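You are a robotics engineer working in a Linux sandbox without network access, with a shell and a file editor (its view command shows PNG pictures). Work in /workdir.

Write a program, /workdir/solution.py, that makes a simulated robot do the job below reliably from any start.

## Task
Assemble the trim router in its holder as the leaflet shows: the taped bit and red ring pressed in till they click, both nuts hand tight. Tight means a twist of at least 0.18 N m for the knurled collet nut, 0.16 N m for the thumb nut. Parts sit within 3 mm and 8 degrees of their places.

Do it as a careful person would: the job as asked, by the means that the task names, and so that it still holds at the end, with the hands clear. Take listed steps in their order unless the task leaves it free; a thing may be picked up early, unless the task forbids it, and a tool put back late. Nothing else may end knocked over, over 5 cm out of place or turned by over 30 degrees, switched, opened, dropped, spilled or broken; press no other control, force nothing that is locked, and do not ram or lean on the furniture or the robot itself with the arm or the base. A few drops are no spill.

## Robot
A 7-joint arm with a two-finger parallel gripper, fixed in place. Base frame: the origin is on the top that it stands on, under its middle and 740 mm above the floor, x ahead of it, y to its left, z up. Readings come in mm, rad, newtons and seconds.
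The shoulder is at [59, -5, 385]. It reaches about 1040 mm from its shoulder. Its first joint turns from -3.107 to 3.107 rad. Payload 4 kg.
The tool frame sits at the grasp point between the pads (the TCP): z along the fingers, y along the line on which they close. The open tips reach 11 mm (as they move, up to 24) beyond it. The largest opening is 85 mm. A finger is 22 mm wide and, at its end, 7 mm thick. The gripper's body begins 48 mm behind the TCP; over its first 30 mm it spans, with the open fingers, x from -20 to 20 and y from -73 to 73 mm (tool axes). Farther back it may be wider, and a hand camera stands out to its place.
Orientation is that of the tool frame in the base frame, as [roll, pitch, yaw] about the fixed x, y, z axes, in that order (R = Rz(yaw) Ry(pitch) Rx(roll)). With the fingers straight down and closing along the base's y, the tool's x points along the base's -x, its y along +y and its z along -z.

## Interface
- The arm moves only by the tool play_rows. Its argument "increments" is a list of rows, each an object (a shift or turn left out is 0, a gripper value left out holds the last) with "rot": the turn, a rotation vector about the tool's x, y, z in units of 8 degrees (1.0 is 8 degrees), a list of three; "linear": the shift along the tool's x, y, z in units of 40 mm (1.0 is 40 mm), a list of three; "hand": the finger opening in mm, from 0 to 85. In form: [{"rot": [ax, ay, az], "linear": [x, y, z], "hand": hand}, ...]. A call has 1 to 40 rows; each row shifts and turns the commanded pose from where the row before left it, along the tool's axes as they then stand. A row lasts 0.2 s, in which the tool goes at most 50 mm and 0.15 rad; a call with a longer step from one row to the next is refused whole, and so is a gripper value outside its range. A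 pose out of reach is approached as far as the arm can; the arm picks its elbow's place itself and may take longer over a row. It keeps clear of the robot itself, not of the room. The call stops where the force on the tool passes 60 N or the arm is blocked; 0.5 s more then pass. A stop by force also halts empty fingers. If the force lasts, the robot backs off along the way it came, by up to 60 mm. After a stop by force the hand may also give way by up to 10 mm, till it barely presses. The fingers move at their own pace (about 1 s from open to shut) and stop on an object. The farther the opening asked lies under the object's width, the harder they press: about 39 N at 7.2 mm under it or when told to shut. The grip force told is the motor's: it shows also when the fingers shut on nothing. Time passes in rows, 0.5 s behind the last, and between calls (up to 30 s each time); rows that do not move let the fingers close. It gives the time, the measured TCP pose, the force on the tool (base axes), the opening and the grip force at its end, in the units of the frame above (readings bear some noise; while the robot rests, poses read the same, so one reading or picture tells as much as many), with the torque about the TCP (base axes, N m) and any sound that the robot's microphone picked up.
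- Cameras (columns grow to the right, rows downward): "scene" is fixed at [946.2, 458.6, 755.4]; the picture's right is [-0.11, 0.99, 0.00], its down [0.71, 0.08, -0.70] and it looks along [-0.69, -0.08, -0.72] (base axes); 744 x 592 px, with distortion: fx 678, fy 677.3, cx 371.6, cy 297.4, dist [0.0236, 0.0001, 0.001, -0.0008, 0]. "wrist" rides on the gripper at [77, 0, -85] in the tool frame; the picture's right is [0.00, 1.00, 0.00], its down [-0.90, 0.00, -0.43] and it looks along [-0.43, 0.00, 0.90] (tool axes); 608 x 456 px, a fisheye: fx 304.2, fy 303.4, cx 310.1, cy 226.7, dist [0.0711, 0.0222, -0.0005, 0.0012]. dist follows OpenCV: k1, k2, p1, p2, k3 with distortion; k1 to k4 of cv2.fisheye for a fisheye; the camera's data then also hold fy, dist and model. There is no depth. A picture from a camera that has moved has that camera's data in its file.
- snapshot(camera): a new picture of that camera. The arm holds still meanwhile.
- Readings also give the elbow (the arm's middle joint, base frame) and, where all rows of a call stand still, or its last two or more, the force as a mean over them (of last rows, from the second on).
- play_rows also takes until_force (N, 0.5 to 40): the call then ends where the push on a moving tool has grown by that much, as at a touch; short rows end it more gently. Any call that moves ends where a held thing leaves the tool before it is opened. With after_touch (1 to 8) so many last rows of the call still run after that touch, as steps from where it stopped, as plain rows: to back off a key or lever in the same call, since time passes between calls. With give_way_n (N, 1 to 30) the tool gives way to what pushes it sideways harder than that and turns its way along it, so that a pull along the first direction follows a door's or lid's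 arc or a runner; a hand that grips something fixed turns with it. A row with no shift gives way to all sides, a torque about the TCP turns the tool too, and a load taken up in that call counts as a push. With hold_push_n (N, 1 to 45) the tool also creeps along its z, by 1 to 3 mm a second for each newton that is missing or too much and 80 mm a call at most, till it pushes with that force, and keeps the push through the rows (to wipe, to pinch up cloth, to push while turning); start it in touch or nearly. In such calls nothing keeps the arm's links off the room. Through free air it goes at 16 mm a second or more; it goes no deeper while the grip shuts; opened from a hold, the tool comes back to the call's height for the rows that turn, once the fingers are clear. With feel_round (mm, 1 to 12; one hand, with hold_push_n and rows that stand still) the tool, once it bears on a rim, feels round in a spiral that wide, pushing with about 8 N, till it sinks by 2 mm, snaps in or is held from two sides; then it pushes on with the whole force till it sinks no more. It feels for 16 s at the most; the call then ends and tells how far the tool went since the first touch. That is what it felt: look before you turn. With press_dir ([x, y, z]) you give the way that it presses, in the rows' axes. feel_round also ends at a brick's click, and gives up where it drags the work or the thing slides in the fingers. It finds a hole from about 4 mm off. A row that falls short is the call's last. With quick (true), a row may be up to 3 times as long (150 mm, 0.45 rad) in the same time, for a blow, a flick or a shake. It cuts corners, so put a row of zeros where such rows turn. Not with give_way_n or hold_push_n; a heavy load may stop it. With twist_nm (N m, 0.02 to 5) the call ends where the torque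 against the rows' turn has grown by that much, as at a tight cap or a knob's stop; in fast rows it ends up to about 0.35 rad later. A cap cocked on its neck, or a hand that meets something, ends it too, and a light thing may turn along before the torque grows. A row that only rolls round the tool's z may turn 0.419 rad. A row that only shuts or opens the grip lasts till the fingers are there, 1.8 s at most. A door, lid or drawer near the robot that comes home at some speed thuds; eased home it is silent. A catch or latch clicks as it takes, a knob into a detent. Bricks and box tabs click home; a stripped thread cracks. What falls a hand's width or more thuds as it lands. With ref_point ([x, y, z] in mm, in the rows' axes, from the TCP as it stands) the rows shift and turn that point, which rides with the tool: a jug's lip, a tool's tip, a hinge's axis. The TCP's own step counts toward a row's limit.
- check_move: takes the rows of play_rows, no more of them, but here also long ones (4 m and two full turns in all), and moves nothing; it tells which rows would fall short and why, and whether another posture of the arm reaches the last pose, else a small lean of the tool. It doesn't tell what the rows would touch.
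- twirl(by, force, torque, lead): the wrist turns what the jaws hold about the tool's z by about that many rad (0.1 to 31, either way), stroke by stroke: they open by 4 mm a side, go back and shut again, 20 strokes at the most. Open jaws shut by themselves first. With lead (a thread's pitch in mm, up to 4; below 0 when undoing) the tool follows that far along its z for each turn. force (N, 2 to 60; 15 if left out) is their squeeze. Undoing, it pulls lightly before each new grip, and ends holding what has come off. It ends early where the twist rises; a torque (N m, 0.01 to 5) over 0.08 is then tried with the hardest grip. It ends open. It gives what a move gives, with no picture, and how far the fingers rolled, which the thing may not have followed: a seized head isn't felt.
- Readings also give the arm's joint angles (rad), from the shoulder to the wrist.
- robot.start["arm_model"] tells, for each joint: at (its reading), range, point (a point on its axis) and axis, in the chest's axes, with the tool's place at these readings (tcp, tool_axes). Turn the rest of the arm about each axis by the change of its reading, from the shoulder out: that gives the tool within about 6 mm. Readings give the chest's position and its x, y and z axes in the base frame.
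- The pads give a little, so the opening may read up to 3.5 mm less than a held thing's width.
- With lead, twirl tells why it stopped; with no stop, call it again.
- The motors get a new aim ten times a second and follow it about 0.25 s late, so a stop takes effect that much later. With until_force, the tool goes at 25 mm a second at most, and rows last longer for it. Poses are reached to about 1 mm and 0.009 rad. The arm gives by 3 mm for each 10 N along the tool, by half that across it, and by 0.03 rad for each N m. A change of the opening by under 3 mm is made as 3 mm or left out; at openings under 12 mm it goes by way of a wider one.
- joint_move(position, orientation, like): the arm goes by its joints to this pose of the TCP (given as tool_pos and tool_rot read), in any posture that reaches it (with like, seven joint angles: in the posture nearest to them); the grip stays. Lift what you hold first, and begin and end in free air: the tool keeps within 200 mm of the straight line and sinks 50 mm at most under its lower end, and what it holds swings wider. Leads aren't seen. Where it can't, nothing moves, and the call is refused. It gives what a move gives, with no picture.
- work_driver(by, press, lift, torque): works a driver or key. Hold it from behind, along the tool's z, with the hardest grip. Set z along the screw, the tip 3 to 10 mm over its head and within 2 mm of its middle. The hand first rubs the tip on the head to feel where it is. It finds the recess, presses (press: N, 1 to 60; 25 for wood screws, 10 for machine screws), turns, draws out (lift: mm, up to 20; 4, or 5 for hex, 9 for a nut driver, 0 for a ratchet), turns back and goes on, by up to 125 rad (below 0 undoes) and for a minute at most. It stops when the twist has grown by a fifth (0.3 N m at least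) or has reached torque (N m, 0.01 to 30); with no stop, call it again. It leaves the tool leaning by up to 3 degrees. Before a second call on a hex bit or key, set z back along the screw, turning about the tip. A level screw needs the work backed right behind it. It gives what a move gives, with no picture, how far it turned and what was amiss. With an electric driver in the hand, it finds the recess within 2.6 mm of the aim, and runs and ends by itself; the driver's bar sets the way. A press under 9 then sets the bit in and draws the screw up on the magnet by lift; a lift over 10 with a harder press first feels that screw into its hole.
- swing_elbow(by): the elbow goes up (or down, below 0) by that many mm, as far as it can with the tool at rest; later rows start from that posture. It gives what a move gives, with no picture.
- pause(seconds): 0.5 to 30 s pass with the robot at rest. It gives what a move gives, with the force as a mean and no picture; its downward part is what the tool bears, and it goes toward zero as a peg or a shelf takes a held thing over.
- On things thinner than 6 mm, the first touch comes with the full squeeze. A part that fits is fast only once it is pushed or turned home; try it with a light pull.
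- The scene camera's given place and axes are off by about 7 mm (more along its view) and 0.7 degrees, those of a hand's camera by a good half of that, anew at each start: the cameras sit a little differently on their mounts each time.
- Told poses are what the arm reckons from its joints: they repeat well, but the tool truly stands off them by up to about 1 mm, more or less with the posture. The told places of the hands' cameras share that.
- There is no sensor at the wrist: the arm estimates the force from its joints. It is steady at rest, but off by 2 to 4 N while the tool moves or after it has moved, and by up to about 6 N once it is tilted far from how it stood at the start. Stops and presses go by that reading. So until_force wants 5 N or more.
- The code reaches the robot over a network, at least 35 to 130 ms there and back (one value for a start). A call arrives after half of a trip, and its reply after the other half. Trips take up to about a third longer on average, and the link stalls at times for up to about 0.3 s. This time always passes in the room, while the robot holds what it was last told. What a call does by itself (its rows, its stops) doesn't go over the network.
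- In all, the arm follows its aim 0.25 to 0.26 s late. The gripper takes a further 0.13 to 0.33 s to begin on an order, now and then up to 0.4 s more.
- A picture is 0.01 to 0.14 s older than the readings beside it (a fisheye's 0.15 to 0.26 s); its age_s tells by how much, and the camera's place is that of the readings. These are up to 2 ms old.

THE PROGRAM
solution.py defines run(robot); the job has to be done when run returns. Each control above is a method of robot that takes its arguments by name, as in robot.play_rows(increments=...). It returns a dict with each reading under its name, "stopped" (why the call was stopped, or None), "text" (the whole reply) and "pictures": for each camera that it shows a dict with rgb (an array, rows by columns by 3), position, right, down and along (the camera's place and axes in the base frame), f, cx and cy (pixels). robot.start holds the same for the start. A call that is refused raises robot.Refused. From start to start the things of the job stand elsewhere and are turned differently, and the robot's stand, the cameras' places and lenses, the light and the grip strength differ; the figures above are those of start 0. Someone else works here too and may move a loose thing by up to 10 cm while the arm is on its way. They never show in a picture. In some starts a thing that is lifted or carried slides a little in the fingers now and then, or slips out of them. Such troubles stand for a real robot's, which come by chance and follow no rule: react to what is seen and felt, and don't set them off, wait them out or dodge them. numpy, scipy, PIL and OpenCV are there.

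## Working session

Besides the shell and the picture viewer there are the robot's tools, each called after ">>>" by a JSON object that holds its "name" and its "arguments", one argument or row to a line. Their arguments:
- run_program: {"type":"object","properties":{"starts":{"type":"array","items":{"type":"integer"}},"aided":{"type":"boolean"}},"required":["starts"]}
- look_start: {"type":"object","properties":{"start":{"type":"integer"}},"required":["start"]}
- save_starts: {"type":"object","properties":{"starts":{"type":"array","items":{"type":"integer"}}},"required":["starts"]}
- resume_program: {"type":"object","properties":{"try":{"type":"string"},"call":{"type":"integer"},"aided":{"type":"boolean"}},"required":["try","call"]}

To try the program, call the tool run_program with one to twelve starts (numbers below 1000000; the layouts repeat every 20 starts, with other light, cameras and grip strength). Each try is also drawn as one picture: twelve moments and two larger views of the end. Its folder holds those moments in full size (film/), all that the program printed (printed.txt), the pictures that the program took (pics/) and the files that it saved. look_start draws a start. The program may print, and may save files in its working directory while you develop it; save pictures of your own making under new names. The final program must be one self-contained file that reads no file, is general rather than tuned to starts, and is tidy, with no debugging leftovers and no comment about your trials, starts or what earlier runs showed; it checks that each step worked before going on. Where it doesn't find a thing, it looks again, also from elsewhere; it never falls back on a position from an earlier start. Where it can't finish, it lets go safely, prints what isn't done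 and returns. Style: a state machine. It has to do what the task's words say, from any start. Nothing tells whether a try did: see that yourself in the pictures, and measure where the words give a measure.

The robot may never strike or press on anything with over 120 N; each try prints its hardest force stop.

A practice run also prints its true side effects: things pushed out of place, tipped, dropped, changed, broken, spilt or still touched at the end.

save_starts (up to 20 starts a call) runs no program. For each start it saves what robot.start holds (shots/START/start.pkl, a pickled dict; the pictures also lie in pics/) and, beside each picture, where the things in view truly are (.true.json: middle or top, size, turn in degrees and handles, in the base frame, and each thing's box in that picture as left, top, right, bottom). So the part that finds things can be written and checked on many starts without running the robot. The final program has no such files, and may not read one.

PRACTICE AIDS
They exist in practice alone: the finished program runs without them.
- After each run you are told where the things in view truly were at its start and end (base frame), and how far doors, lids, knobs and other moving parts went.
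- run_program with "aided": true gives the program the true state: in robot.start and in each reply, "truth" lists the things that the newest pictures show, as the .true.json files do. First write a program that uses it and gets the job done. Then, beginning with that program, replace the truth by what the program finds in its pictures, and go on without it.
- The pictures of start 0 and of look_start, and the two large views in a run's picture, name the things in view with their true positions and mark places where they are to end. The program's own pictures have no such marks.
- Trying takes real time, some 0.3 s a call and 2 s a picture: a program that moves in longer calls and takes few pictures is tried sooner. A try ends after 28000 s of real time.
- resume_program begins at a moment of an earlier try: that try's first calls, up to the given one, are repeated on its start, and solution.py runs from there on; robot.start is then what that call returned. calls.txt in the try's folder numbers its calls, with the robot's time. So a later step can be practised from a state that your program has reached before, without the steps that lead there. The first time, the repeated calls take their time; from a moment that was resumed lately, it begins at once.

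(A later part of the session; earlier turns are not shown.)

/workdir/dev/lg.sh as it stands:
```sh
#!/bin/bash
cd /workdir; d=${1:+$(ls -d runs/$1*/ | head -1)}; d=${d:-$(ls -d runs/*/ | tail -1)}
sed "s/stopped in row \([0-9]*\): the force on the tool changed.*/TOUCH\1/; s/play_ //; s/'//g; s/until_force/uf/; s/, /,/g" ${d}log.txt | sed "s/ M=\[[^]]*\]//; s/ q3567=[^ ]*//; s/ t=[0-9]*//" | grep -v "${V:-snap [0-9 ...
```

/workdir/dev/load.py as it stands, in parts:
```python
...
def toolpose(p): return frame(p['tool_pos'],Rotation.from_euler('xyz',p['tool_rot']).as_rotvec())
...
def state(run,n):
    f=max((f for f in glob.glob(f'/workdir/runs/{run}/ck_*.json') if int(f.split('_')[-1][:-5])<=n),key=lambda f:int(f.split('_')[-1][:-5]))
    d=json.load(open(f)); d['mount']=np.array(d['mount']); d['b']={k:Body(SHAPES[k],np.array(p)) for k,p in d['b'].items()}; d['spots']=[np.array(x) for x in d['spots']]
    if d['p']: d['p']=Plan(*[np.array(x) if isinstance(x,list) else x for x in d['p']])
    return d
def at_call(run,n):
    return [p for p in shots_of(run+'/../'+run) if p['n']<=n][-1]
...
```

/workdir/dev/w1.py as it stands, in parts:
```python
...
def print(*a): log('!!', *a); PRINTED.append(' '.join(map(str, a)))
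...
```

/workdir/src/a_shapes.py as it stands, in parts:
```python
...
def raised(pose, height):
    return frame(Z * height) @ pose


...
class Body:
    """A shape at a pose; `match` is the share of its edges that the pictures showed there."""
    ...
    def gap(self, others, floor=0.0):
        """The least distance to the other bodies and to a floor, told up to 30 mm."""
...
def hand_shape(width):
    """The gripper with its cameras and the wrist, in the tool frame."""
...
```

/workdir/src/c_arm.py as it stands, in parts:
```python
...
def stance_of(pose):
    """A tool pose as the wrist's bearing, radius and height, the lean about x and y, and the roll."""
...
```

View /workdir/pics/tmp.png

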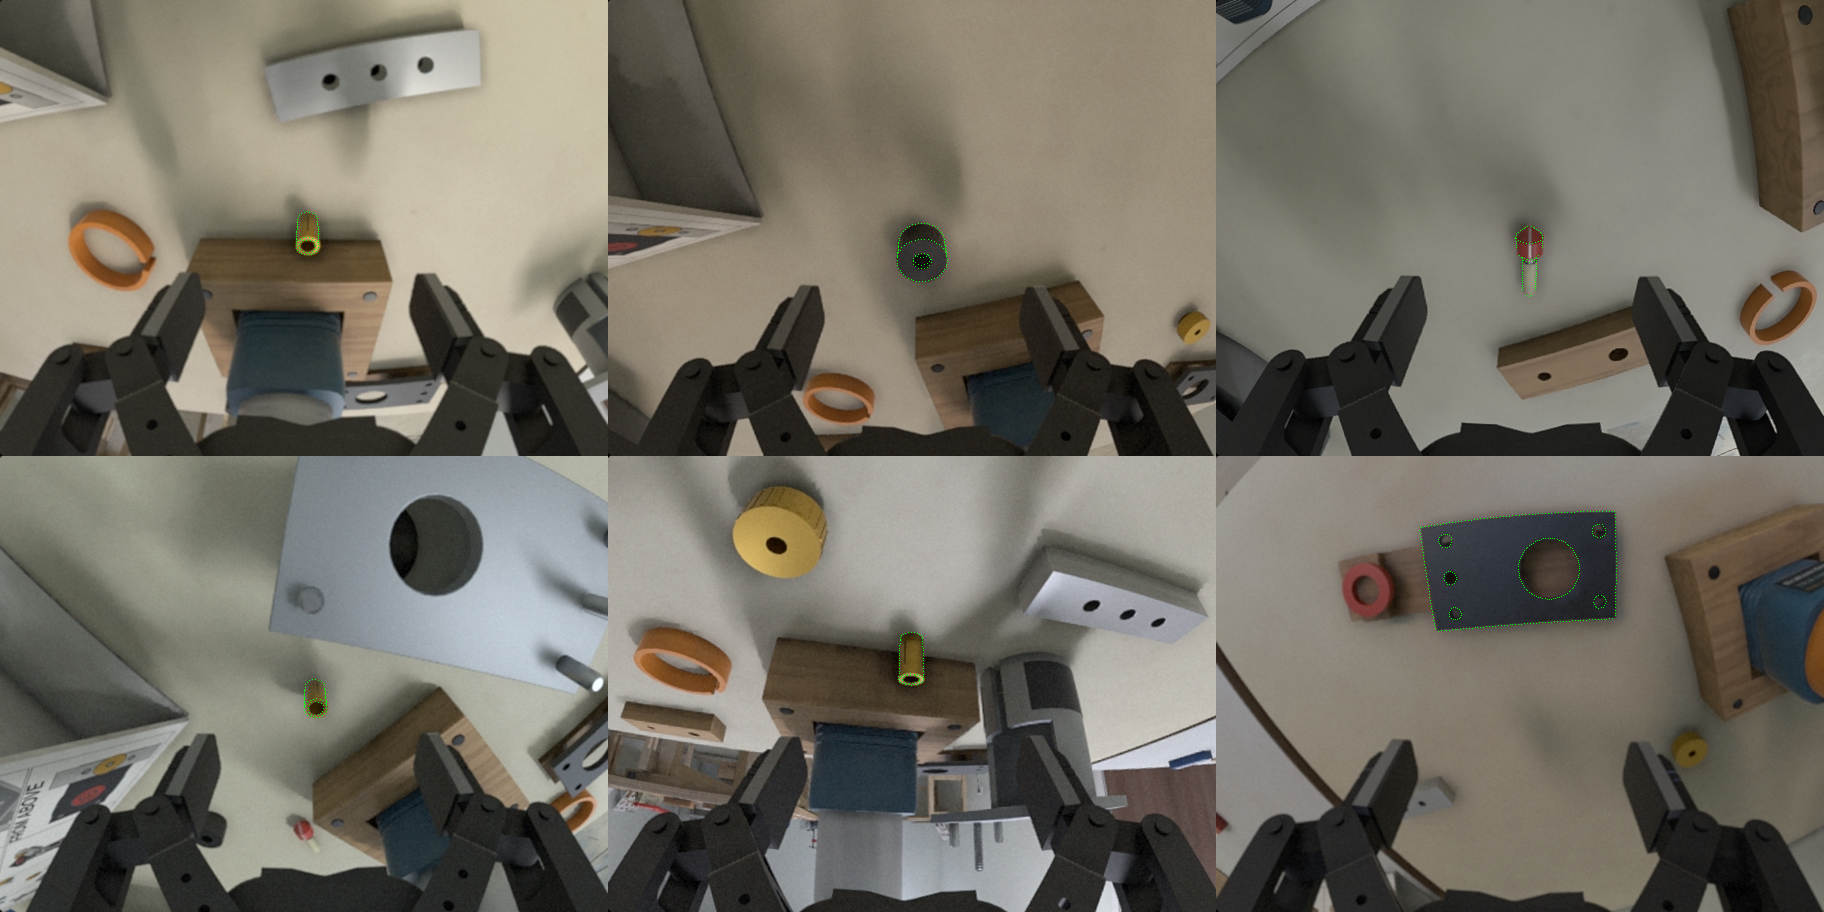

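```bash
cd /workdir/dev && cat > v2.py <<'E'
exec(open('load.py').read())
import re
def pose_at(run,n):
    return at_call(run,n)
for run,n,name in (('019_start12',372,'thumb nut'),('019_start14',357,'thumb nut'),('019_start9',40,'collet')):
    d=state(run,n); p=at_call(run,n); pose=toolpose(p); print(run,p['n'],pose[:3,3],p['w'],np.degrees(stance_of(pose)[3:]))
    for h in range(0,260,30):
        hand=Body(hand_shape(round(p['w'])),raised(pose,h)); print('  ',h,{k:round(g) for k,b in d['b'].items() if (g:=hand.gap([b],-50))<20})
E
python v2.py;  V=xxx ./lg.sh 019_start12 | grep -B2 -A1 'held thing left' | grep '#'| cut -c1-190; V=xxx ./lg.sh 019_start9 | grep -A12 'set_down @'| cut -c1-100;  V=xxx ./lg.sh 019_start14 | grep -A11 'ring press'| cut -c1-100; V=xxx ./lg.sh 019_start6 | grep -B9 -A3 'grip 18'| cut -c1-100
```

```text
019_start12 372 [574.1 282.7 249.2] 85.2 [ 0.02 -0.09 73.28]
   0 {}
   30 {}
   60 {}
   90 {}
   120 {}
   150 {}
   180 {}
   210 {}
   240 {}
019_start14 357 [335.4 582.8  63.2] 26.5 [-8.68  4.91 -4.39]
   0 {'holder': 15, 'fence': 11}
   30 {'base': 18, 'sole plate': 18, 'fence': 11}
   60 {'base': 13, 'sole plate': 14, 'fence': 12}
   90 {'base': 12, 'sole plate': 12, 'fence': 9}
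   120 {'base': 19, 'sole plate': 19, 'fence': 8}
   150 {'fence': 13}
   180 {}
   210 {}
   240 {}
019_start9 35 [190.6 463.8  71.7] 11.5 [ 10.23 -17.18 125.74]
   0 {'motor': 16, 'base': 16}
   30 {'motor': 16}
   60 {}
   90 {}
   120 {}
   150 {}
   180 {}
   210 {}
   240 {}
  #95 snap 29 collet nut pick
  #96 {n: 35} p=[769.8,113.1,184.3] F=[-0.3,-0.8,0.5] w=16.4/0.1 stopped in row 7: the held thing left the tool; the commanded pose is now the measured one {heard: thud}
  #362 {uf: 6.0,n: 2} p=[577.9,263.6,26.8] F=[-1.6,0.0,-2.1] w=41.6/0.2  
  #363 {n: 1,hand: 18.0} p=[577.9,263.6,26.8] F=[-1.6,-0.1,-2.0] w=26.0/35.8  
  #364 {n: 3} p=[577.9,263.6,62.2] F=[-2.3,0.1,-1.2] w=18.0/0.9 stopped in row 3: the held thing left the tool; the commanded pose is now the measured one 
> collet set_down @32
  #33 {n: 40} p=[205.4,448.4,254.9] F=[-0.1,-1.1,-1.5] w=11.5/34.7  
  #34 {n: 11} p=[190.6,463.8,71.7] F=[0.8,-0.1,-0.2] w=11.5/35.1  
  #35 snap 15 collet set_down
  #36 {n: 2} p=[190.6,463.9,49.5] F=[0.5,0.5,1.3] w=11.5/35.0  
  #37 {uf: 6.0,n: 8} p=[190.4,464.7,41.3] F=[-0.6,0.4,0.3] w=11.5/35.2 TOUCH8
  #38 {n: 1,hand: 25.5} p=[190.4,464.6,41.3] F=[-0.4,0.6,0.1] w=25.5/0.2  
  #39 {n: 2} p=[190.3,464.1,71.5] F=[-0.8,-0.1,-0.6] w=25.5/0.0  
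  #40 {n: 1,hand: 85.0} p=[190.3,464.2,71.7] F=[-0.9,0.4,-0.7] w=85.1/0.1  
> collet find @40
T[[197.0,468.0,12.0] y-7 t0]
!! collet,find: there is no clear way
> collet recover @40
> ring press @284
  #285 {n: 17} p=[343.8,462.9,259.6] F=[-0.4,-0.3,0.5] w=85.3/0.2  
  #286 {n: 1,hand: 18.0} p=[343.8,462.9,259.6] F=[-0.3,-0.4,0.6] w=18.1/0.1  
  #287 {n: 2} p=[343.2,463.0,217.0] F=[-0.9,-0.6,1.0] w=18.1/0.1  
  #288 {uf: 6.0,n: 9} p=[343.8,463.1,212.0] F=[1.2,0.8,1.8] w=18.1/0.2 TOUCH6
  #289 {n: 2} p=[343.8,463.3,212.0] F=[0.7,0.0,4.5] w=18.1/0.0  
  #290 {n: 2} p=[343.9,463.4,211.9] F=[0.1,-1.0,8.0] w=18.1/0.1  
  #291 {n: 2} p=[343.9,463.3,211.9] F=[-0.2,-0.8,11.0] w=18.1/0.0  
  #292 {n: 2} p=[344.0,463.3,211.8] F=[-1.0,-2.2,15.8] w=18.1/0.0  
  #293 {n: 2} p=[344.1,463.4,211.7] F=[-1.6,-3.4,19.1] w=18.1/0.3  
  #294 {n: 2} p=[344.2,463.5,211.7] F=[-2.2,-4.3,22.5] w=18.1/0.7  
  #295 {n: 2} p=[344.2,463.7,211.5] F=[-2.9,-5.3,25.6] w=18.1/0.6  
  #43 {n: 13} p=[595.5,-14.5,69.7] F=[-1.9,-0.9,0.3] w=85.2/0.0  
  #44 snap 17 collet pick
  #45 {n: 1,hand: 25.5} p=[595.6,-14.6,69.8] F=[-2.0,-0.8,0.3] w=25.7/0.1  
  #46 {n: 2} p=[594.8,-14.6,52.5] F=[-0.9,-1.4,0.8] w=25.7/0.2  
  #47 {uf: 6.0,n: 4} p=[594.7,-14.7,42.7] F=[-0.9,-2.2,0.4] w=25.7/0.0  
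  #48 {uf: 6.0,n: 2} p=[595.8,-14.8,39.3] F=[-0.3,-2.1,0.9] w=25.7/0.0  
  #49 {n: 1,hand: 2.5} p=[595.8,-14.7,39.3] F=[-0.2,-2.3,0.2] w=11.3/31.1  
  #50 {n: 3} p=[595.4,-15.0,74.5] F=[-0.1,-1.8,0.7] w=11.3/10.0  
  #51 snap 18 collet pick
= grip 18 shift [0.31 0.27 0.08] pitch -1.2 m 0.98 true [ 0.2 -0.3  2.8] t 0 0
> collet carry @51
  #52 {n: 17} p=[570.1,85.7,220.9] F=[-0.6,-0.8,-0.4] w=11.3/30.4  
  #53 snap 19 collet carry
```

```bash
cd /workdir; ls; ls src dev; wc -l src/*; cat src/a_shapes.py
```

```text
__pycache__
dev
kin.py
pics
runs
shots
solution.py
src
start0
tab.py
dev:
D.pkl
T8.pkl
bitpics.pkl
cam.py
cv8.pkl
devlib.py
e1.py
e2.py
e3.py
e4.py
e5.py
h1.py
lg.sh
load.py
m1.py
m2.py
m3.py
m4.py
m5.py
meas.py
mk.sh
p1.py
prep.py
q1.py
q2.py
q3.py
q4.py
q5.py
q6.py
q7.py
q8.py
q9.py
sm.sh
t1.py
t2.py
v.pkl
v1.py
v2.py
w1.py
wb.pkl
x1.py
x2.py
x3.py
x4.py
x5.py
xlib.py

src:
a_shapes.py
b_seeing.py
c_arm.py
d_parts.py
e_bench.py
f_job.py
  267 src/a_shapes.py
  434 src/b_seeing.py
  177 src/c_arm.py
  202 src/d_parts.py
  179 src/e_bench.py
  269 src/f_job.py
 1528 total
"""Assembles the trim router in its holder, in the order of the leaflet.

The program knows the shapes of the parts and finds them by fitting their edges to
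the pictures of the hand camera. A state machine takes each part through the same
round: find, pick up, carry, seat, fasten, inspect. Lengths are in mm, angles in rad,
poses are 4 x 4 matrices in the base frame unless said otherwise.
"""
import enum
import functools
import itertools
from dataclasses import dataclass, field, replace

import cv2
import numpy as np
from scipy.spatial.transform import Rotation

X, Y, Z = np.eye(3)
DEGREE = np.pi / 180


# ------------------------------------------------------------------------ poses

def frame(at=(0, 0, 0), turn=(0, 0, 0)):
    pose = np.eye(4)
    pose[:3, :3] = cv2.Rodrigues(np.array(turn, float))[0]
    pose[:3, 3] = at
    return pose


def turned(axis, angle):
    return frame(turn=np.multiply(axis, angle))


def raised(pose, height):
    return frame(Z * height) @ pose


def inverse(pose):
    return np.linalg.inv(pose)


def placed(pose, points):
    return np.asarray(points, float) @ pose[:3, :3].T + pose[:3, 3]


def turn_of(pose):
    return Rotation.from_matrix(pose[:3, :3]).as_rotvec()


def yaw_of(pose):
    return np.arctan2(pose[1, 0], pose[0, 0])


def tilt_of(pose):
    return np.arccos(np.clip(pose[2, 2], -1, 1))


def wrapped(angle):
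    return (angle + np.pi) % (2 * np.pi) - np.pi


def norm(vectors):
    return np.linalg.norm(vectors, axis=-1)


# ----------------------------------------------------------------------- shapes

def line_edge(start, end, step):
    start, end = np.asarray(start, float), np.asarray(end, float)
    length = norm(end - start)
    count = max(2, int(length / step))
    share = (np.arange(count)[:, None] + 1) / (count + 1)
    return start + share * (end - start), np.tile((end - start) / length, (count, 1))


def circle_edge(x, y, z, radius, step):
    angle = np.linspace(0, 2 * np.pi, max(10, int(2 * np.pi * radius / step)), endpoint=False)
    cos, sin, one = np.cos(angle), np.sin(angle), np.ones(len(angle))
    return np.c_[x + radius * cos, y + radius * sin, z * one], np.c_[-sin, cos, 0 * one]


class Round:
    """A turned solid, given by (z, radius) pairs, with a bore and a slit toward -y."""

    def __init__(self, *outline, at=(0, 0), bore=0.0, slit=0.0, blunt=()):
        self.z, self.radius = np.array(outline, float).T
        self.at, self.bore, self.slit, self.blunt = np.array(at, float), bore, slit, blunt

    def distance(self, points):
        """About how far points lie outside; below zero inside."""
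        x, y, z = points[..., 0] - self.at[0], points[..., 1] - self.at[1], points[..., 2]
        radius = np.hypot(x, y)
        outside = np.maximum(radius - np.interp(z, self.z, self.radius),
                             np.maximum(self.z[0] - z, z - self.z[-1]))
        if self.bore:
            outside = np.maximum(outside, self.bore - radius)
        if self.slit:
            outside = np.maximum(outside, -y * self.slit - np.abs(x))
        return outside

    def edges(self, eye, step):
        rims = [(z, r) for z, r in zip(self.z, self.radius) if r and z not in self.blunt]
        rims += [(z, self.bore) for z in self.z[[0, -1]] if self.bore]
        found = [circle_edge(*self.at, z, r, step) for z, r in rims]
        away = eye[:2] - self.at
        for i in range(len(self.z) - 1):
            z, r = self.z[i:i + 2], self.radius[i:i + 2]
            cos = (r[0] + (r[1] - r[0]) / (z[1] - z[0]) * (eye[2] - z[0])) / max(norm(away), 1e-6)
            if abs(cos) < 1 and z[1] - z[0] > 2.5:
                for angle in np.arctan2(away[1], away[0]) + np.array([-1, 1]) * np.arccos(cos):
                    ends = np.c_[self.at + np.outer(r, [np.cos(angle), np.sin(angle)]), z]
                    found.append(line_edge(*ends, step))
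        if self.slit:
            solid = [np.abs(p[:, 0] - self.at[0]) > (self.at[1] - p[:, 1]) * self.slit
                     for p, _ in found]
            found = [(p[keep], t[keep]) for (p, t), keep in zip(found, solid)]
            for side in (-self.slit, self.slit):
                corners = [np.r_[self.at + r * np.array([side, -1]) / np.hypot(side, 1), z]
                           for r, z in ((self.bore, self.z[0]), (self.bore, self.z[-1]),
                                        (self.radius[-1], self.z[-1]), (self.radius[0], self.z[0]))]
                found += [line_edge(corners[i - 1], corners[i], step / 2) for i in range(4)]
        return found

    def skin(self, step):
        levels = np.linspace(self.z[0], self.z[-1], 2 + int((self.z[-1] - self.z[0]) / step))
        rings = [(z, np.interp(z, self.z, self.radius)) for z in levels]
        rings += [(z, (r + self.bore) / 2) for z, r in zip(self.z[[0, -1]], self.radius[[0, -1]])]
        return np.vstack([circle_edge(*self.at, z, r, step)[0] for z, r in rings])


class Slab:
    """A box, given by its ranges along x, y and z, with (x, y, radius) holes along z."""

    def __init__(self, x, y, z, holes=(), sharp=True):
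        self.low, self.high = np.sort(np.array([x, y, z], float)).T
        self.holes, self.sharp = holes, sharp

    def distance(self, points):
        outside = np.maximum(self.low - points, points - self.high).max(axis=-1)
        for x, y, radius in self.holes:
            outside = np.maximum(outside, radius - np.hypot(points[..., 0] - x, points[..., 1] - y))
        return outside

    def edges(self, eye, step):
        if not self.sharp:
            return []
        corners = np.array(list(itertools.product(*zip(self.low, self.high))))
        found = [line_edge(corners[i], corners[i + bit], step)
                 for i in range(8) for bit in (1, 2, 4) if not i & bit]
        face = self.high[2] if eye[2] > self.high[2] else self.low[2]
        return found + [circle_edge(x, y, face, radius, step * 0.7) for x, y, radius in self.holes]

    def skin(self, step):
        lines = [np.linspace(a, b, 2 + int((b - a) / step)) for a, b in zip(self.low, self.high)]
        grid = np.stack(np.meshgrid(*lines), axis=-1).reshape(-1, 3)
        return grid[((grid == self.low) | (grid == self.high)).any(axis=1)]


class Shape:
    """A union of solids. The first `painted` of them have the colour `paint`."""

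    def __init__(self, *solids, paint=None, painted=1, step=9):
        self.solids, self.paint, self.painted = solids, paint, painted
        self.skin = np.vstack([solid.skin(step) for solid in solids])
        self.middle = (self.skin.min(axis=0) + self.skin.max(axis=0)) / 2
        self.radius = norm(self.skin - self.middle).max()

    def coat(self):
        """The painted solids alone."""
        return Shape(*self.solids[:self.painted], step=4)

    def distance(self, points):
        return np.min([solid.distance(points) for solid in self.solids], axis=0)

    def edges(self, eye, step):
        """Points and tangents of the edges and outlines that an eye at this place may see."""
        found = [edge for solid in self.solids for edge in solid.edges(eye, step)]
        return np.vstack([points for points, _ in found]), np.vstack([way for _, way in found])


@dataclass(eq=False)
class Body:
    """A shape at a pose; `match` is the share of its edges that the pictures showed there."""
    shape: Shape
    pose: np.ndarray
    match: float = 0.0

    @property
    def middle(self):
        return placed(self.pose, self.shape.middle)

    @property
    def skin(self):
        return placed(self.pose, self.shape.skin)

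    def distance(self, points):
        return self.shape.distance(placed(inverse(self.pose), points))

    def gap(self, others, floor=0.0):
        """The least distance to the other bodies and to a floor, told up to 30 mm."""
        skin = self.skin
        least = min(30.0, skin[:, 2].min() - floor)
        for other in others:
            near = norm(skin - other.middle) < other.shape.radius + least
            if near.any():
                least = min(least, other.distance(skin[near]).min(),
                            self.distance(other.skin).min())
        return least


def tip_reach(width):
    """How far the finger tips stand beyond the TCP at this opening."""
    return np.sqrt(57.5 ** 2 - (width / 2 - 5.5) ** 2) - 32.8


@functools.lru_cache(maxsize=None)
def hand_shape(width):
    """The gripper with its cameras and the wrist, in the tool frame."""
    tip, half = tip_reach(width), width / 2
    solids = [Slab((-20, 20), (-40, 40), (-92, -48)), Round((-310, 45), (-88, 45)),
              Slab((45, 108), (-18, 18), (-125, -84)), Slab((-62, -40), (-22, 22), (-126, -86)),
              Slab((40, 82), (-47, 47), (-178, -138))]
    for side in (-1, 1):
        solids += [Slab((-11, 11), side * (half + np.array([0, 7.5])), (tip - 38, tip)),
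                   Slab((-9, 9), side * (half + np.array([5, 13])), (tip - 38, tip - 12)),
                   Slab((-19, 19), side * (half + np.array([0, 20])), (tip - 55, tip - 34)),
                   Slab((-20, 20), side * np.array([max(half - 8, 0), max(half + 32, 65)]),
                        (-92, tip - 42 if half > 30 else tip - 52))]
    return Shape(*solids)


PIN_HOLES = ((-42, 19), (-42, -19), (38, 20), (38, -20), (38, 0))

HOLDER = Shape(Slab((-55, 55), (-55, 55), (0, 35),
                    [(x, y, 3.75) for x in (-44, 44) for y in (-44, 44)]), paint="wood")
MOTOR = Shape(Slab((-30, 30), (-30, 30), (6, 81), sharp=False),
              Round((81.2, 25), (132, 25), (137, 22), blunt=[132]),
              Round((137.1, 8.5), (162, 8.5), bore=6.25),
              Slab((-2.5, 2.5), (-28, -24.8), (81.2, 126.2)), paint="blue")
RIB = Shape(MOTOR.solids[3])
COLLET = Shape(Round((0, 5.75), (23.3, 5.75), bore=4.05), paint="brass")
COLLET_NUT = Shape(Round((0, 12.8), (15, 12.8), bore=8.8, blunt=[15]),
                   Round((15, 12.8), (18.3, 12.8), bore=4.6, blunt=[15]), paint="black", painted=2)
BIT = Shape(Round((29, 5.6), (31, 6.8), (39.3, 6.8), (46, 0), blunt=[31]),
            Round((0, 2.7), (1.5, 3.75), (25.5, 3.75), blunt=[1.5]),
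            Round((25.5, 3.2), (29, 3.2), blunt=[25.5, 29]), paint="red")
COLLAR = Shape(Round((0, 29.55), (13.8, 29.55), bore=25.4, slit=0.135), paint="orange")
BASE = Shape(Slab((-51, 51), (-29, 29), (80, 86), [(-15.2, 0, 12)]),
             Round((0, 29.5), (34, 29.5), at=(-15.2, 0), bore=25.4, slit=0.135),
             Round((34, 29.3), (80, 29.3), at=(-15.2, 0), bore=25.4, blunt=[34, 80]),
             *[Round((86, 3), (top - 1, 3), (top, 2), at=at, blunt=[86, top - 1])
               for at, top in zip(PIN_HOLES, (91.6, 91.6, 101, 101, 118))], paint="steel")
PLATE = Shape(Slab((-51, 51), (-29, 29), (0, 6),
                   [(-15.1, 0, 16.1)] + [(x, y, 3.5) for x, y in PIN_HOLES]), paint="black")
RING = Shape(Round((0, 15.5), (6, 15.5), bore=8.9), paint="red")
FENCE = Shape(Slab((-12, 12), (-45, 45), (0, 14), [(0, y, 3.5) for y in (-20, 0, 20)]),
              paint="steel")
THUMB_NUT = Shape(Round((0, 13.5), (16, 13.5), bore=3.05), paint="brass")
BLOCK = Shape(Slab((-50, 50), (-20, 20), (0, 18), [(-25, 0, 4.4), (25, 0, 6.3)]), paint="wood")
STAND = Shape(Slab((-120, 120), (-150, 230), (0, 105)), Round((0, 50), (450, 50), at=(60, 0)),
              Round((0, 40), (900, 40), at=(-70, 178)), step=40)
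REST = Shape(Slab((-85, 85), (-20, 20), (0, 16)), paint="wood")
LEAFLET_SLOPE = 0.572
LEAFLET = Shape(*[Slab((-212, 212), (LEAFLET_SLOPE * z - 2, 195), (z, z + 15))
                  for z in range(0, 265, 15)], step=40)
WALL = Shape(Slab((-900, 500), (0, 100), (0, 900)), step=200)
```

```bash
cd /workdir; cat src/b_seeing.py
```

```text
# ----------------------------------------------------------------------- seeing

# Colours against the table's, as log(red / green), log(green / blue) and log brightness,
# each with its spread.
PAINTS = {
    "table": ((0, 0, -0.1), (0.028, 0.036, 0.3)),
    "blue": ((-0.27, -0.26, -0.9), (0.1, 0.1, 0.5)),
    "wood": ((0.16, 0.17, -0.5), (0.04, 0.06, 0.45)),
    "brass": ((0.14, 0.5, -0.4), (0.06, 0.19, 0.5)),
    "orange": ((0.37, 0.38, -0.4), (0.09, 0.16, 0.45)),
    "red": ((0.55, 0.02, -0.5), (0.2, 0.1, 0.5)),
    "black": ((-0.04, -0.09, -1.05), (0.05, 0.08, 0.32)),
    "steel": ((-0.06, -0.115, -0.2), (0.035, 0.045, 0.33)),
}


class Shot:
    """One picture with its camera. `mount` corrects the camera's told pose."""

    def __init__(self, picture, mount=np.eye(4), hand=None):
        self.picture, self.hand = picture, hand
        self.told = np.eye(4)
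        axes = np.column_stack([picture["right"], picture["down"], picture["along"]])
        self.told[:3, :3] = Rotation.from_matrix(axes).as_matrix()
        self.told[:3, 3] = picture["position"]
        self.camera = self.told @ mount
        self.focal = np.array([picture["f"], picture.get("fy", picture["f"])])
        self.centre = np.array([picture["cx"], picture["cy"]])
        self.lens = np.array(picture.get("dist", np.zeros(5)), float)
        self.fisheye = picture.get("model") == "fisheye"
        self.rgb = cv2.GaussianBlur(picture["rgb"].astype(np.float32), (0, 0), 0.6)
        self.size = np.array(self.rgb.shape[1::-1])

    @property
    def eye(self):
        return self.camera[:3, 3]

    def project(self, points, camera=None):
        camera = self.camera if camera is None else camera
        seen = (points - camera[:3, 3]) @ camera[:3, :3]
        side, k = norm(seen[..., :2]) + 1e-9, self.lens
        if self.fisheye:
            angle = np.arctan2(side, seen[..., 2])
            bent = angle * np.polyval([k[3], k[2], k[1], k[0], 1], angle ** 2)
        else:
            slope = side / np.maximum(seen[..., 2], 1e-3)
            bent = slope * np.polyval([k[4], k[1], k[0], 1], slope ** 2)
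        return seen[..., :2] * (bent / side)[..., None] * self.focal + self.centre

    def rays(self, pixels):
        flat = (np.asarray(pixels, float) - self.centre) / self.focal
        bent, k = norm(flat) + 1e-9, self.lens
        terms = [k[3], k[2], k[1], k[0], 1] if self.fisheye else [k[4], k[1], k[0], 1]
        straight = bent
        for _ in range(8):
            straight = bent / np.polyval(terms, straight ** 2)
        angle = straight if self.fisheye else np.arctan(straight)
        seen = np.concatenate([flat * (np.sin(angle) / bent)[..., None],
                               np.cos(angle)[..., None]], axis=-1)
        return seen @ self.camera[:3, :3].T

    def point_at(self, pixels, height):
        """Where the rays of these pixels meet a level plane."""
        rays = self.rays(pixels)
        return self.eye + rays * (height - self.eye[2]) / np.minimum(rays[..., 2:], -0.05)

    def inside(self, pixels, margin=3):
        return ((pixels > margin) & (pixels < self.size - 1 - margin)).all(axis=-1)

    def pixel_size(self, point):
        return norm(point - self.eye) / self.focal[0]

    def shows(self, points, bodies):
        """Which points lie in the picture and are hidden neither by a body nor by the hand."""
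        pixels = self.project(points)
        free = self.inside(pixels)
        if self.hand is not None:
            free &= sample(self.hand_outline, pixels) < 0.5
        ways = self.eye - points
        ways /= norm(ways)[:, None]
        for body in bodies:
            along = ((body.middle - points) * ways).sum(axis=1)
            near = norm(points + ways * np.maximum(along, 0)[:, None] - body.middle)
            test = free & (near < body.shape.radius)
            if test.any():
                first = max(0.0, along[test].min() - body.shape.radius)
                steps = np.r_[0.5, 1.1, np.arange(first + 2, along[test].max() + body.shape.radius,
                                                  1.2 + body.shape.radius / 40)]
                trail = points[test, None] + ways[test, None] * steps[:, None]
                free[test] = body.distance(trail).min(axis=1) > -0.12
        return free

    def hand_outline(self):
        mask = np.zeros(self.size[::-1], np.uint8)
        for solid in self.hand.shape.solids[:1] + self.hand.shape.solids[5:]:
            pixels = self.project(placed(self.hand.pose, solid.skin(12)))
            cv2.fillConvexPoly(mask, cv2.convexHull(pixels.round().astype(np.int32)), 1)
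        return cv2.dilate(mask, np.ones((3, 3), np.uint8)).astype(np.float32)

    def paints(self):
        """For each paint, how likely it is at each pixel."""
        red, green, blue = np.moveaxis(np.log(cv2.GaussianBlur(self.rgb, (0, 0), 0.7) + 8), 2, 0)
        tones = np.dstack([red - green, green - blue, (red + green + blue) / 3])
        tones -= np.median(tones[::4, ::4], axis=(0, 1))
        for _ in range(2):
            plain = ((np.abs(tones) < (0.05, 0.07, 0.5)).all(axis=2)[..., None]).astype(np.float32)
            tones -= cv2.blur(tones * plain, (121, 121)) / (cv2.blur(plain, (121, 121)) + 0.02)[..., None]
        odds = np.array([(1 + (((tones - np.float32(mean)) / np.float32(spread)) ** 2).sum(axis=2) / 6) ** -5
                         for mean, spread in PAINTS.values()])
        return dict(zip(PAINTS, odds / (odds.sum(axis=0) + 0.003)))

    def edge_maps(self):
        """For each of eight directions, how clearly an edge crosses it at each pixel."""
        dx, dy = (cv2.Sobel(self.rgb, cv2.CV_32F, i, 1 - i, scale=0.125) for i in (1, 0))
        xx, xy, yy = (dx * dx).sum(axis=2), (dx * dy).sum(axis=2), (dy * dy).sum(axis=2)
        slopes = [np.sqrt(np.abs(xx * c * c + 2 * xy * c * s + yy * s * s), dtype=np.float32)
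                  for c, s in ((np.cos(a), np.sin(a)) for a in np.arange(8) * np.pi / 8)]
        clear = [np.maximum(slopes[i] - 1.3 * slopes[i - 4] - 0.7, 0) for i in range(8)]
        return np.array([cv2.GaussianBlur(c / (c + 4), (0, 0), 0.7) for c in clear])


def sample(image, pixels):
    flat = np.asarray(pixels, np.float32).reshape(-1, 1, 2)
    rows = [cv2.remap(image, flat[i:i + 30000], None, cv2.INTER_LINEAR,
                      borderMode=cv2.BORDER_REPLICATE) for i in range(0, len(flat), 30000)]
    return np.concatenate(rows).reshape(np.shape(pixels)[:-1] + image.shape[2:])


class Outline:
    """The edges of a body that one picture should show, and where it does show them."""

    def __init__(self, shot, body, others=(), spacing=3.0):
        self.shot, self.body = shot, body
        points, ways = body.shape.edges(placed(inverse(body.pose), shot.eye),
                                        spacing * shot.pixel_size(body.middle))
        world = placed(body.pose, points)
        shown = shot.shows(world, [body, *others]) & (world[:, 2] > -1)
        self.points, self.ways = points[shown], ways[shown]

    def trace(self):
        """The edge points in the picture, with the directions across them."""
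        pixels = self.shot.project(placed(self.body.pose, self.points))
        along = self.shot.project(placed(self.body.pose, self.points + 0.1 * self.ways)) - pixels
        along /= norm(along)[:, None] + 1e-9
        return pixels, np.c_[-along[:, 1], along[:, 0]]

    def snap(self, reach):
        """Looks across each edge point, up to `reach` pixels, for the nearest clear edge."""
        pixels, self.across = self.trace()
        if not len(pixels):
            self.found, self.weight, self.offset = pixels, np.zeros(0), np.zeros(0)
            return
        steps = np.arange(-reach - 1, reach + 1.01, 0.25)
        line = pixels[:, None] + self.across[:, None] * steps[:, None]
        along = (self.across[:, ::-1] * [1, -1])[:, None]
        profile = sum(sample(self.shot.rgb, line + along * side) for side in (-1, 0, 1)) / 3
        slope = cv2.GaussianBlur(norm(profile[:, 4:] - profile[:, :-4]), (5, 1), 1)
        before, here, after = slope[:, :-2], slope[:, 1:-1], slope[:, 2:]
        steps = steps[3:-3]
        peaks = here * (here >= before) * (here > after)
        best = np.arange(len(pixels)), np.argmax(peaks * np.exp(-(steps / reach) ** 2), axis=1)
        bend = np.minimum(before[best] - 2 * here[best] + after[best], -1e-6)
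        self.offset = steps[best[1]] + np.clip((before - after)[best] / (2 * bend), -1, 1) / 4
        self.found = pixels + self.across * self.offset[:, None]
        self.weight = np.clip((peaks[best] - 2.5) / 12, 0, 1)

    def misses(self, pose, camera):
        """How far, in pixels, the edges found lie from those of the body at this pose."""
        pixels = self.shot.project(placed(pose, self.points), camera)
        return ((pixels - self.found) * self.across).sum(axis=1)

    def agreement(self):
        return np.sqrt(self.weight) * np.exp(-(self.offset / 0.9) ** 4)


def solve(misses, weights, spread, start, scale):
    """Robust least squares over small corrections, each with the spread that it may have."""
    free = np.flatnonzero(spread)
    change = start.copy()
    for _ in range(4):
        error = misses(change)
        nudges = np.eye(len(spread))[free] * 1e-4
        slopes = np.array([(misses(change + nudge) - error) / 1e-4 for nudge in nudges])
        trust = weights / (1 + (error / scale) ** 2) ** 2
        prior = 1 / spread[free] ** 2
        change[free] -= np.linalg.solve((slopes * trust) @ slopes.T + np.diag(prior),
                                        (slopes * trust) @ error + prior * change[free])
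    return change


def fit(body, shots, spread, others=(), axes=np.eye(4), reaches=(4, 2.5, 1.5, 1.5)):
    """The body moved so that its edges lie on those in the pictures.

    `spread` tells how far it may shift along and turn about the three `axes`.
    """
    pivot = frame(body.middle, turn_of(axes))
    local = inverse(pivot) @ body.pose
    spread, change = np.array(spread, float), np.zeros(6)
    fitted = Body(body.shape, body.pose)

    def moved(by):
        return pivot @ frame(by[:3], by[3:]) @ local

    def misses(by):
        return np.concatenate([o.misses(moved(by), o.shot.camera) for o in outlines])

    for i, reach in enumerate(reaches):
        if i in (0, 2):
            outlines = [Outline(shot, fitted, others) for shot in shots]
        for outline in outlines:
            outline.snap(reach)
        weights = np.concatenate([outline.weight for outline in outlines])
        change = solve(misses, weights, spread, change, reach / 2)
        fitted.pose = moved(change)
    for outline in outlines:
        outline.snap(1.5)
    agreement = np.concatenate([outline.agreement() for outline in outlines])
    fitted.match = agreement.sum() / max(len(agreement), 20 * len(shots))
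    return fitted


def best_shift(outline, reach):
    """The shift in the picture, up to `reach` pixels, that lays most of an outline on edges."""
    pixels, across = outline.trace()
    if len(pixels) < 10:
        return 0.0, np.zeros(2)
    steps = np.arange(-reach, reach + 1)
    bins = np.round(np.arctan2(across[:, 1], across[:, 0]) / (np.pi / 8)).astype(int) % 8
    columns, rows = (np.clip(pixels[:, i, None].round().astype(int) + steps, 0,
                             outline.shot.size[i] - 1) for i in (0, 1))
    score = outline.shot.edge_maps[bins[:, None, None], rows[:, :, None], columns[:, None, :]]
    score = score.mean(axis=0)
    row, column = np.unravel_index(score.argmax(), score.shape)
    return score[row, column], steps[[column, row]]


def search(shape, poses, shot, reach, spread, others=(), keep=3):
    """Tries a shape at these poses, each shifted level by up to `reach` mm; the best fit."""
    tried = []
    for pose in poses:
        body = Body(shape, pose)
        pixels = int(min(45, reach / shot.pixel_size(body.middle)) + 1)
        score, shift = best_shift(Outline(shot, body, others, spacing=5), pixels)
        middle = shot.point_at(shot.project(body.middle) + shift, body.middle[2])
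        tried.append((score, Body(shape, frame(middle - body.middle) @ pose)))
    tried.sort(key=lambda entry: -entry[0])
    return max((fit(body, [shot], spread, others) for _, body in tried[:keep]),
               key=lambda body: body.match)


def calibrate(shots, holder, motor):
    """Finds the hand camera's true mount from views all round the motor.

    Corrects the shots and the two bodies in place and returns the mount.
    """
    bodies, loose = [holder, motor], (12, 12, 12, 0.02, 0.02, 0.03)
    outlines = []
    for shot, (i, body) in itertools.product(shots, enumerate(bodies)):
        others = [bodies[1 - i]] if body is holder else []
        outline = Outline(shot, search(body.shape, [body.pose], shot, 14, loose, others), others)
        outline.snap(1.5)
        outline.weight *= outline.body.match > 0.4
        outline.body = body
        outlines.append(outline)
    starts = {body: body.pose for body in bodies}

    def poses(by):
        together = frame((by[6], by[7], 0), Z * by[8])
        return {holder: starts[holder] @ together,
                motor: starts[motor] @ together @ frame((by[9], by[10], 0), Z * by[11])}

    def misses(by):
        mount, now = frame(by[:3], by[3:6]), poses(by)
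        return np.concatenate([o.misses(now[o.body], o.shot.told @ mount) for o in outlines])

    spread = np.array([5, 5, 8, 0.01, 0.01, 0.01, 20, 20, 0.1, 0.5, 0.5, 0.01])
    change = np.zeros(12)
    for scale in (20, 3, 1, 0.75, 0.75):
        change = solve(misses, np.concatenate([o.weight for o in outlines]), spread, change, scale)
        mount = frame(change[:3], change[3:6])
        for shot in shots:
            shot.camera = shot.told @ mount
        for body, pose in poses(change).items():
            body.pose = pose
        if scale < 5:
            outlines = [Outline(shot, body, [motor] if body is holder else [])
                        for shot in shots for body in bodies]
            for outline in outlines:
                outline.snap(1 + scale / 1.5)
    for body in bodies:
        body.match = np.concatenate([o.agreement() for o in outlines if o.body is body]).mean()
    return mount


def paint_share(body, shots, others=()):
    """How much of what the pictures show of the body's coat has its colour."""
    skin = body.shape.coat.skin
    points = placed(body.pose, skin[::1 + len(skin) // 150])
    seen = []
    for shot in shots:
        pixels = shot.project(points[shot.shows(points, [body, *others])])
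        if len(pixels):
            seen.append(sample(shot.paints[body.shape.paint], pixels))
    return np.concatenate(seen).mean() if seen else 0.0


def stencil(coat, cell):
    """A filter that answers to a body's footprint and against its surroundings."""
    steps = cell * np.arange(-(count := int((coat.shape.radius + 14) / cell)), count + 1)
    outside = coat.distance(np.dstack(np.meshgrid(steps, steps, 0.0)) + coat.middle)
    inner = (outside < 0.7).astype(np.uint8)
    hull = cv2.fillConvexPoly(inner.copy(), cv2.convexHull(cv2.findNonZero(inner)), 1)
    away = cv2.distanceTransform(1 - hull, cv2.DIST_L2, 3) * cell
    outer = (away > 4) & (away < 13)
    return (inner / inner.sum() - 0.8 * outer / outer.sum()).astype(np.float32)


def guesses(shape, attitude, shots, centre, reach, cell=2.5):
    """Places where the colours speak for a shape in this attitude: (score, likely poses)."""
    coat = Body(shape.coat, attitude)
    attitude = frame(-coat.middle * (1, 1, 0)) @ attitude
    steps = np.arange(-reach, reach, cell)
    grid = np.dstack(np.meshgrid(centre[0] + steps, centre[1] + steps, coat.middle[2]))
    votes, views = 0.0, 0.3
    for shot in shots:
        pixels = shot.project(grid)
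        weight = shot.inside(pixels) * (1 - sample(shot.hand_outline, pixels))
        votes, views = votes + weight * sample(shot.paints[shape.paint], pixels), views + weight
    evidence = (votes / views).astype(np.float32)
    same_all_round = tilt_of(attitude) % np.pi < 0.1 and isinstance(shape.solids[0], Round)
    count = 1 if same_all_round else int(1.5 * norm(placed(attitude, shape.skin)[:, :2]).max())
    poses = [turned(Z, 2 * np.pi * i / count) @ attitude for i in range(count)]
    scores = np.array([cv2.filter2D(evidence, -1, stencil(Body(shape.coat, pose), cell))
                       for pose in poses])
    best = scores.max(axis=0)
    for _ in range(5):
        row, column = np.unravel_index(best.argmax(), best.shape)
        here = scores[:, row, column]
        if best[row, column] > 0.06:
            shift = frame(grid[row, column] * (1, 1, 0))
            yield here.max(), [shift @ poses[i] for i in np.flatnonzero(here > 0.7 * here.max())]
        best[norm(grid - grid[row, column]) < shape.coat.radius] = 0


def detect(shape, attitudes, shots, centre, reach, others):
    """Looks for a shape within `reach` mm of a place, by its colour and then by its edges."""
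    found = []
    likely = [guess for pose in attitudes for guess in guesses(shape, pose, shots, centre, reach)]
    for score, poses in sorted(likely, key=lambda guess: -guess[0]):
        if any(merit > 1.2 * score for merit, _ in found):
            break
        coat = Body(shape.coat, poses[0])
        if any(np.mean(other.distance(coat.skin) < -2) > 0.25 for other in others):
            continue
        near = [other for other in others if norm(other.middle - coat.middle) < other.shape.radius + 200]
        views = [shot for shot in shots if shot.shows(coat.skin[::7], near).mean() > 0.6]
        views = sorted(views, key=lambda shot: shot.pixel_size(coat.middle))[:5]
        spread = (4, 4, 0, 0, 0, 0.1 * (len(poses) > 1))
        for shot in views[:2]:
            body = fit(search(shape, poses, shot, 6, spread, near), views, spread, near)
            found.append((np.sqrt(body.match * score), body))
    merit, body = max(found, key=lambda entry: entry[0], default=(0, None))
    return body if merit > 0.38 else None


def landmarks(shots):
    """Points in space that show the same detail in two pictures."""
    sift, seen, points = cv2.SIFT_create(contrastThreshold=0.02), [], []
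    for shot in shots:
        grey = cv2.normalize(shot.rgb.mean(axis=2), None, 0, 255, cv2.NORM_MINMAX, cv2.CV_8U)
        keys, looks = sift.detectAndCompute(grey, (shot.hand_outline < 0.5).astype(np.uint8))
        if len(keys) > 2:
            seen.append((shot.eye, shot.rays([key.pt for key in keys]), looks))
    for (eye, rays, looks), (eye2, rays2, looks2) in itertools.combinations(seen, 2):
        for best, second in cv2.BFMatcher().knnMatch(looks, looks2, k=2):
            ray, ray2 = rays[best.queryIdx], rays2[best.trainIdx]
            if best.distance < 0.8 * second.distance and ray @ ray2 < np.cos(0.12):
                lengths = np.linalg.lstsq(np.c_[ray, -ray2], eye2 - eye, rcond=None)[0]
                here, there = eye + ray * lengths[0], eye2 + ray2 * lengths[1]
                if lengths.min() > 60 and norm(here - there) < 2.5:
                    points.append((here + there) / 2)
    return np.reshape(points, (-1, 3))


def find_leaflet(shots, centre):
    """The leaflet, as the leaning plane that holds most of the details seen round the centre."""
    points = landmarks(shots)
    points = points[(points[:, 2] > 20) & (points[:, 2] < 270) & (norm((points - centre)[:, :2]) > 80)]
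    most, leaflet = 25, None
    for yaw in np.arange(360) * DEGREE if len(points) else ():
        along, back, up = placed(turned(Z, -yaw), points - centre).T
        foot = back - LEAFLET_SLOPE * up
        on_plane = np.abs(foot[:, None] - foot[::5]) < 4
        on_plane = on_plane[:, on_plane.sum(axis=0).argmax()]
        on_plane &= np.abs(along - np.median(along[on_plane])) < 210
        if on_plane.sum() > most:
            # Of its two ends, the one nearer to the centre was seen well.
            middle = max(np.percentile(along[on_plane], (3, 97)) + (194, -194), key=abs)
            most = on_plane.sum()
            leaflet = frame(centre, Z * yaw) @ frame((middle, foot[on_plane].mean(), 0))
    return None if leaflet is None else Body(LEAFLET, leaflet)


def find_holder(shots):
    """The holder, found under the motor's blue housing, or None."""
    best, holder = 1.0, None
    for shot in shots:
        red, _, blue = np.moveaxis(shot.rgb / np.median(shot.rgb, axis=(0, 1)), 2, 0)
        mask = ((blue - red) / (blue + red + 0.1) > 0.3).astype(np.uint8)
        mask = cv2.morphologyEx(mask, cv2.MORPH_CLOSE, np.ones((5, 5), np.uint8))
        _, _, sizes, middles = cv2.connectedComponentsWithStats(mask)
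        for size, middle in zip(sizes[1:, cv2.CC_STAT_AREA], middles[1:]):
            at = shot.point_at(middle, 65)
            if 150 < size * shot.pixel_size(at) ** 2 < 9000 and norm(at[:2]) < 900:
                poses = [frame(at * (1, 1, 0), Z * yaw) for yaw in np.arange(9) * np.pi / 18]
                body = search(HOLDER, poses, shot, 35, (30, 30, 0, 0, 0, 0.2), [Body(MOTOR, poses[0])])
                score = body.match + search(MOTOR, [body.pose], shot, 8, (10, 10, 0, 0, 0, 0)).match
                if score > best:
                    best, holder = score, body
    return holder


def turned_to_slit(collar, shots):
    """The collar turned so that its slit lies where its rim shows least colour."""
    yaws = np.arange(180) * np.pi / 90
    rim = placed(collar.pose, np.c_[27.5 * np.sin(yaws), -27.5 * np.cos(yaws), 0 * yaws + 12])
    colour = sum(sample(shot.paints[collar.shape.paint], shot.project(rim)) for shot in shots)
    smooth = sum(np.roll(colour, shift) for shift in range(-3, 4))
    return Body(collar.shape, collar.pose @ turned(Z, yaws[smooth.argmin()]), collar.match)
```

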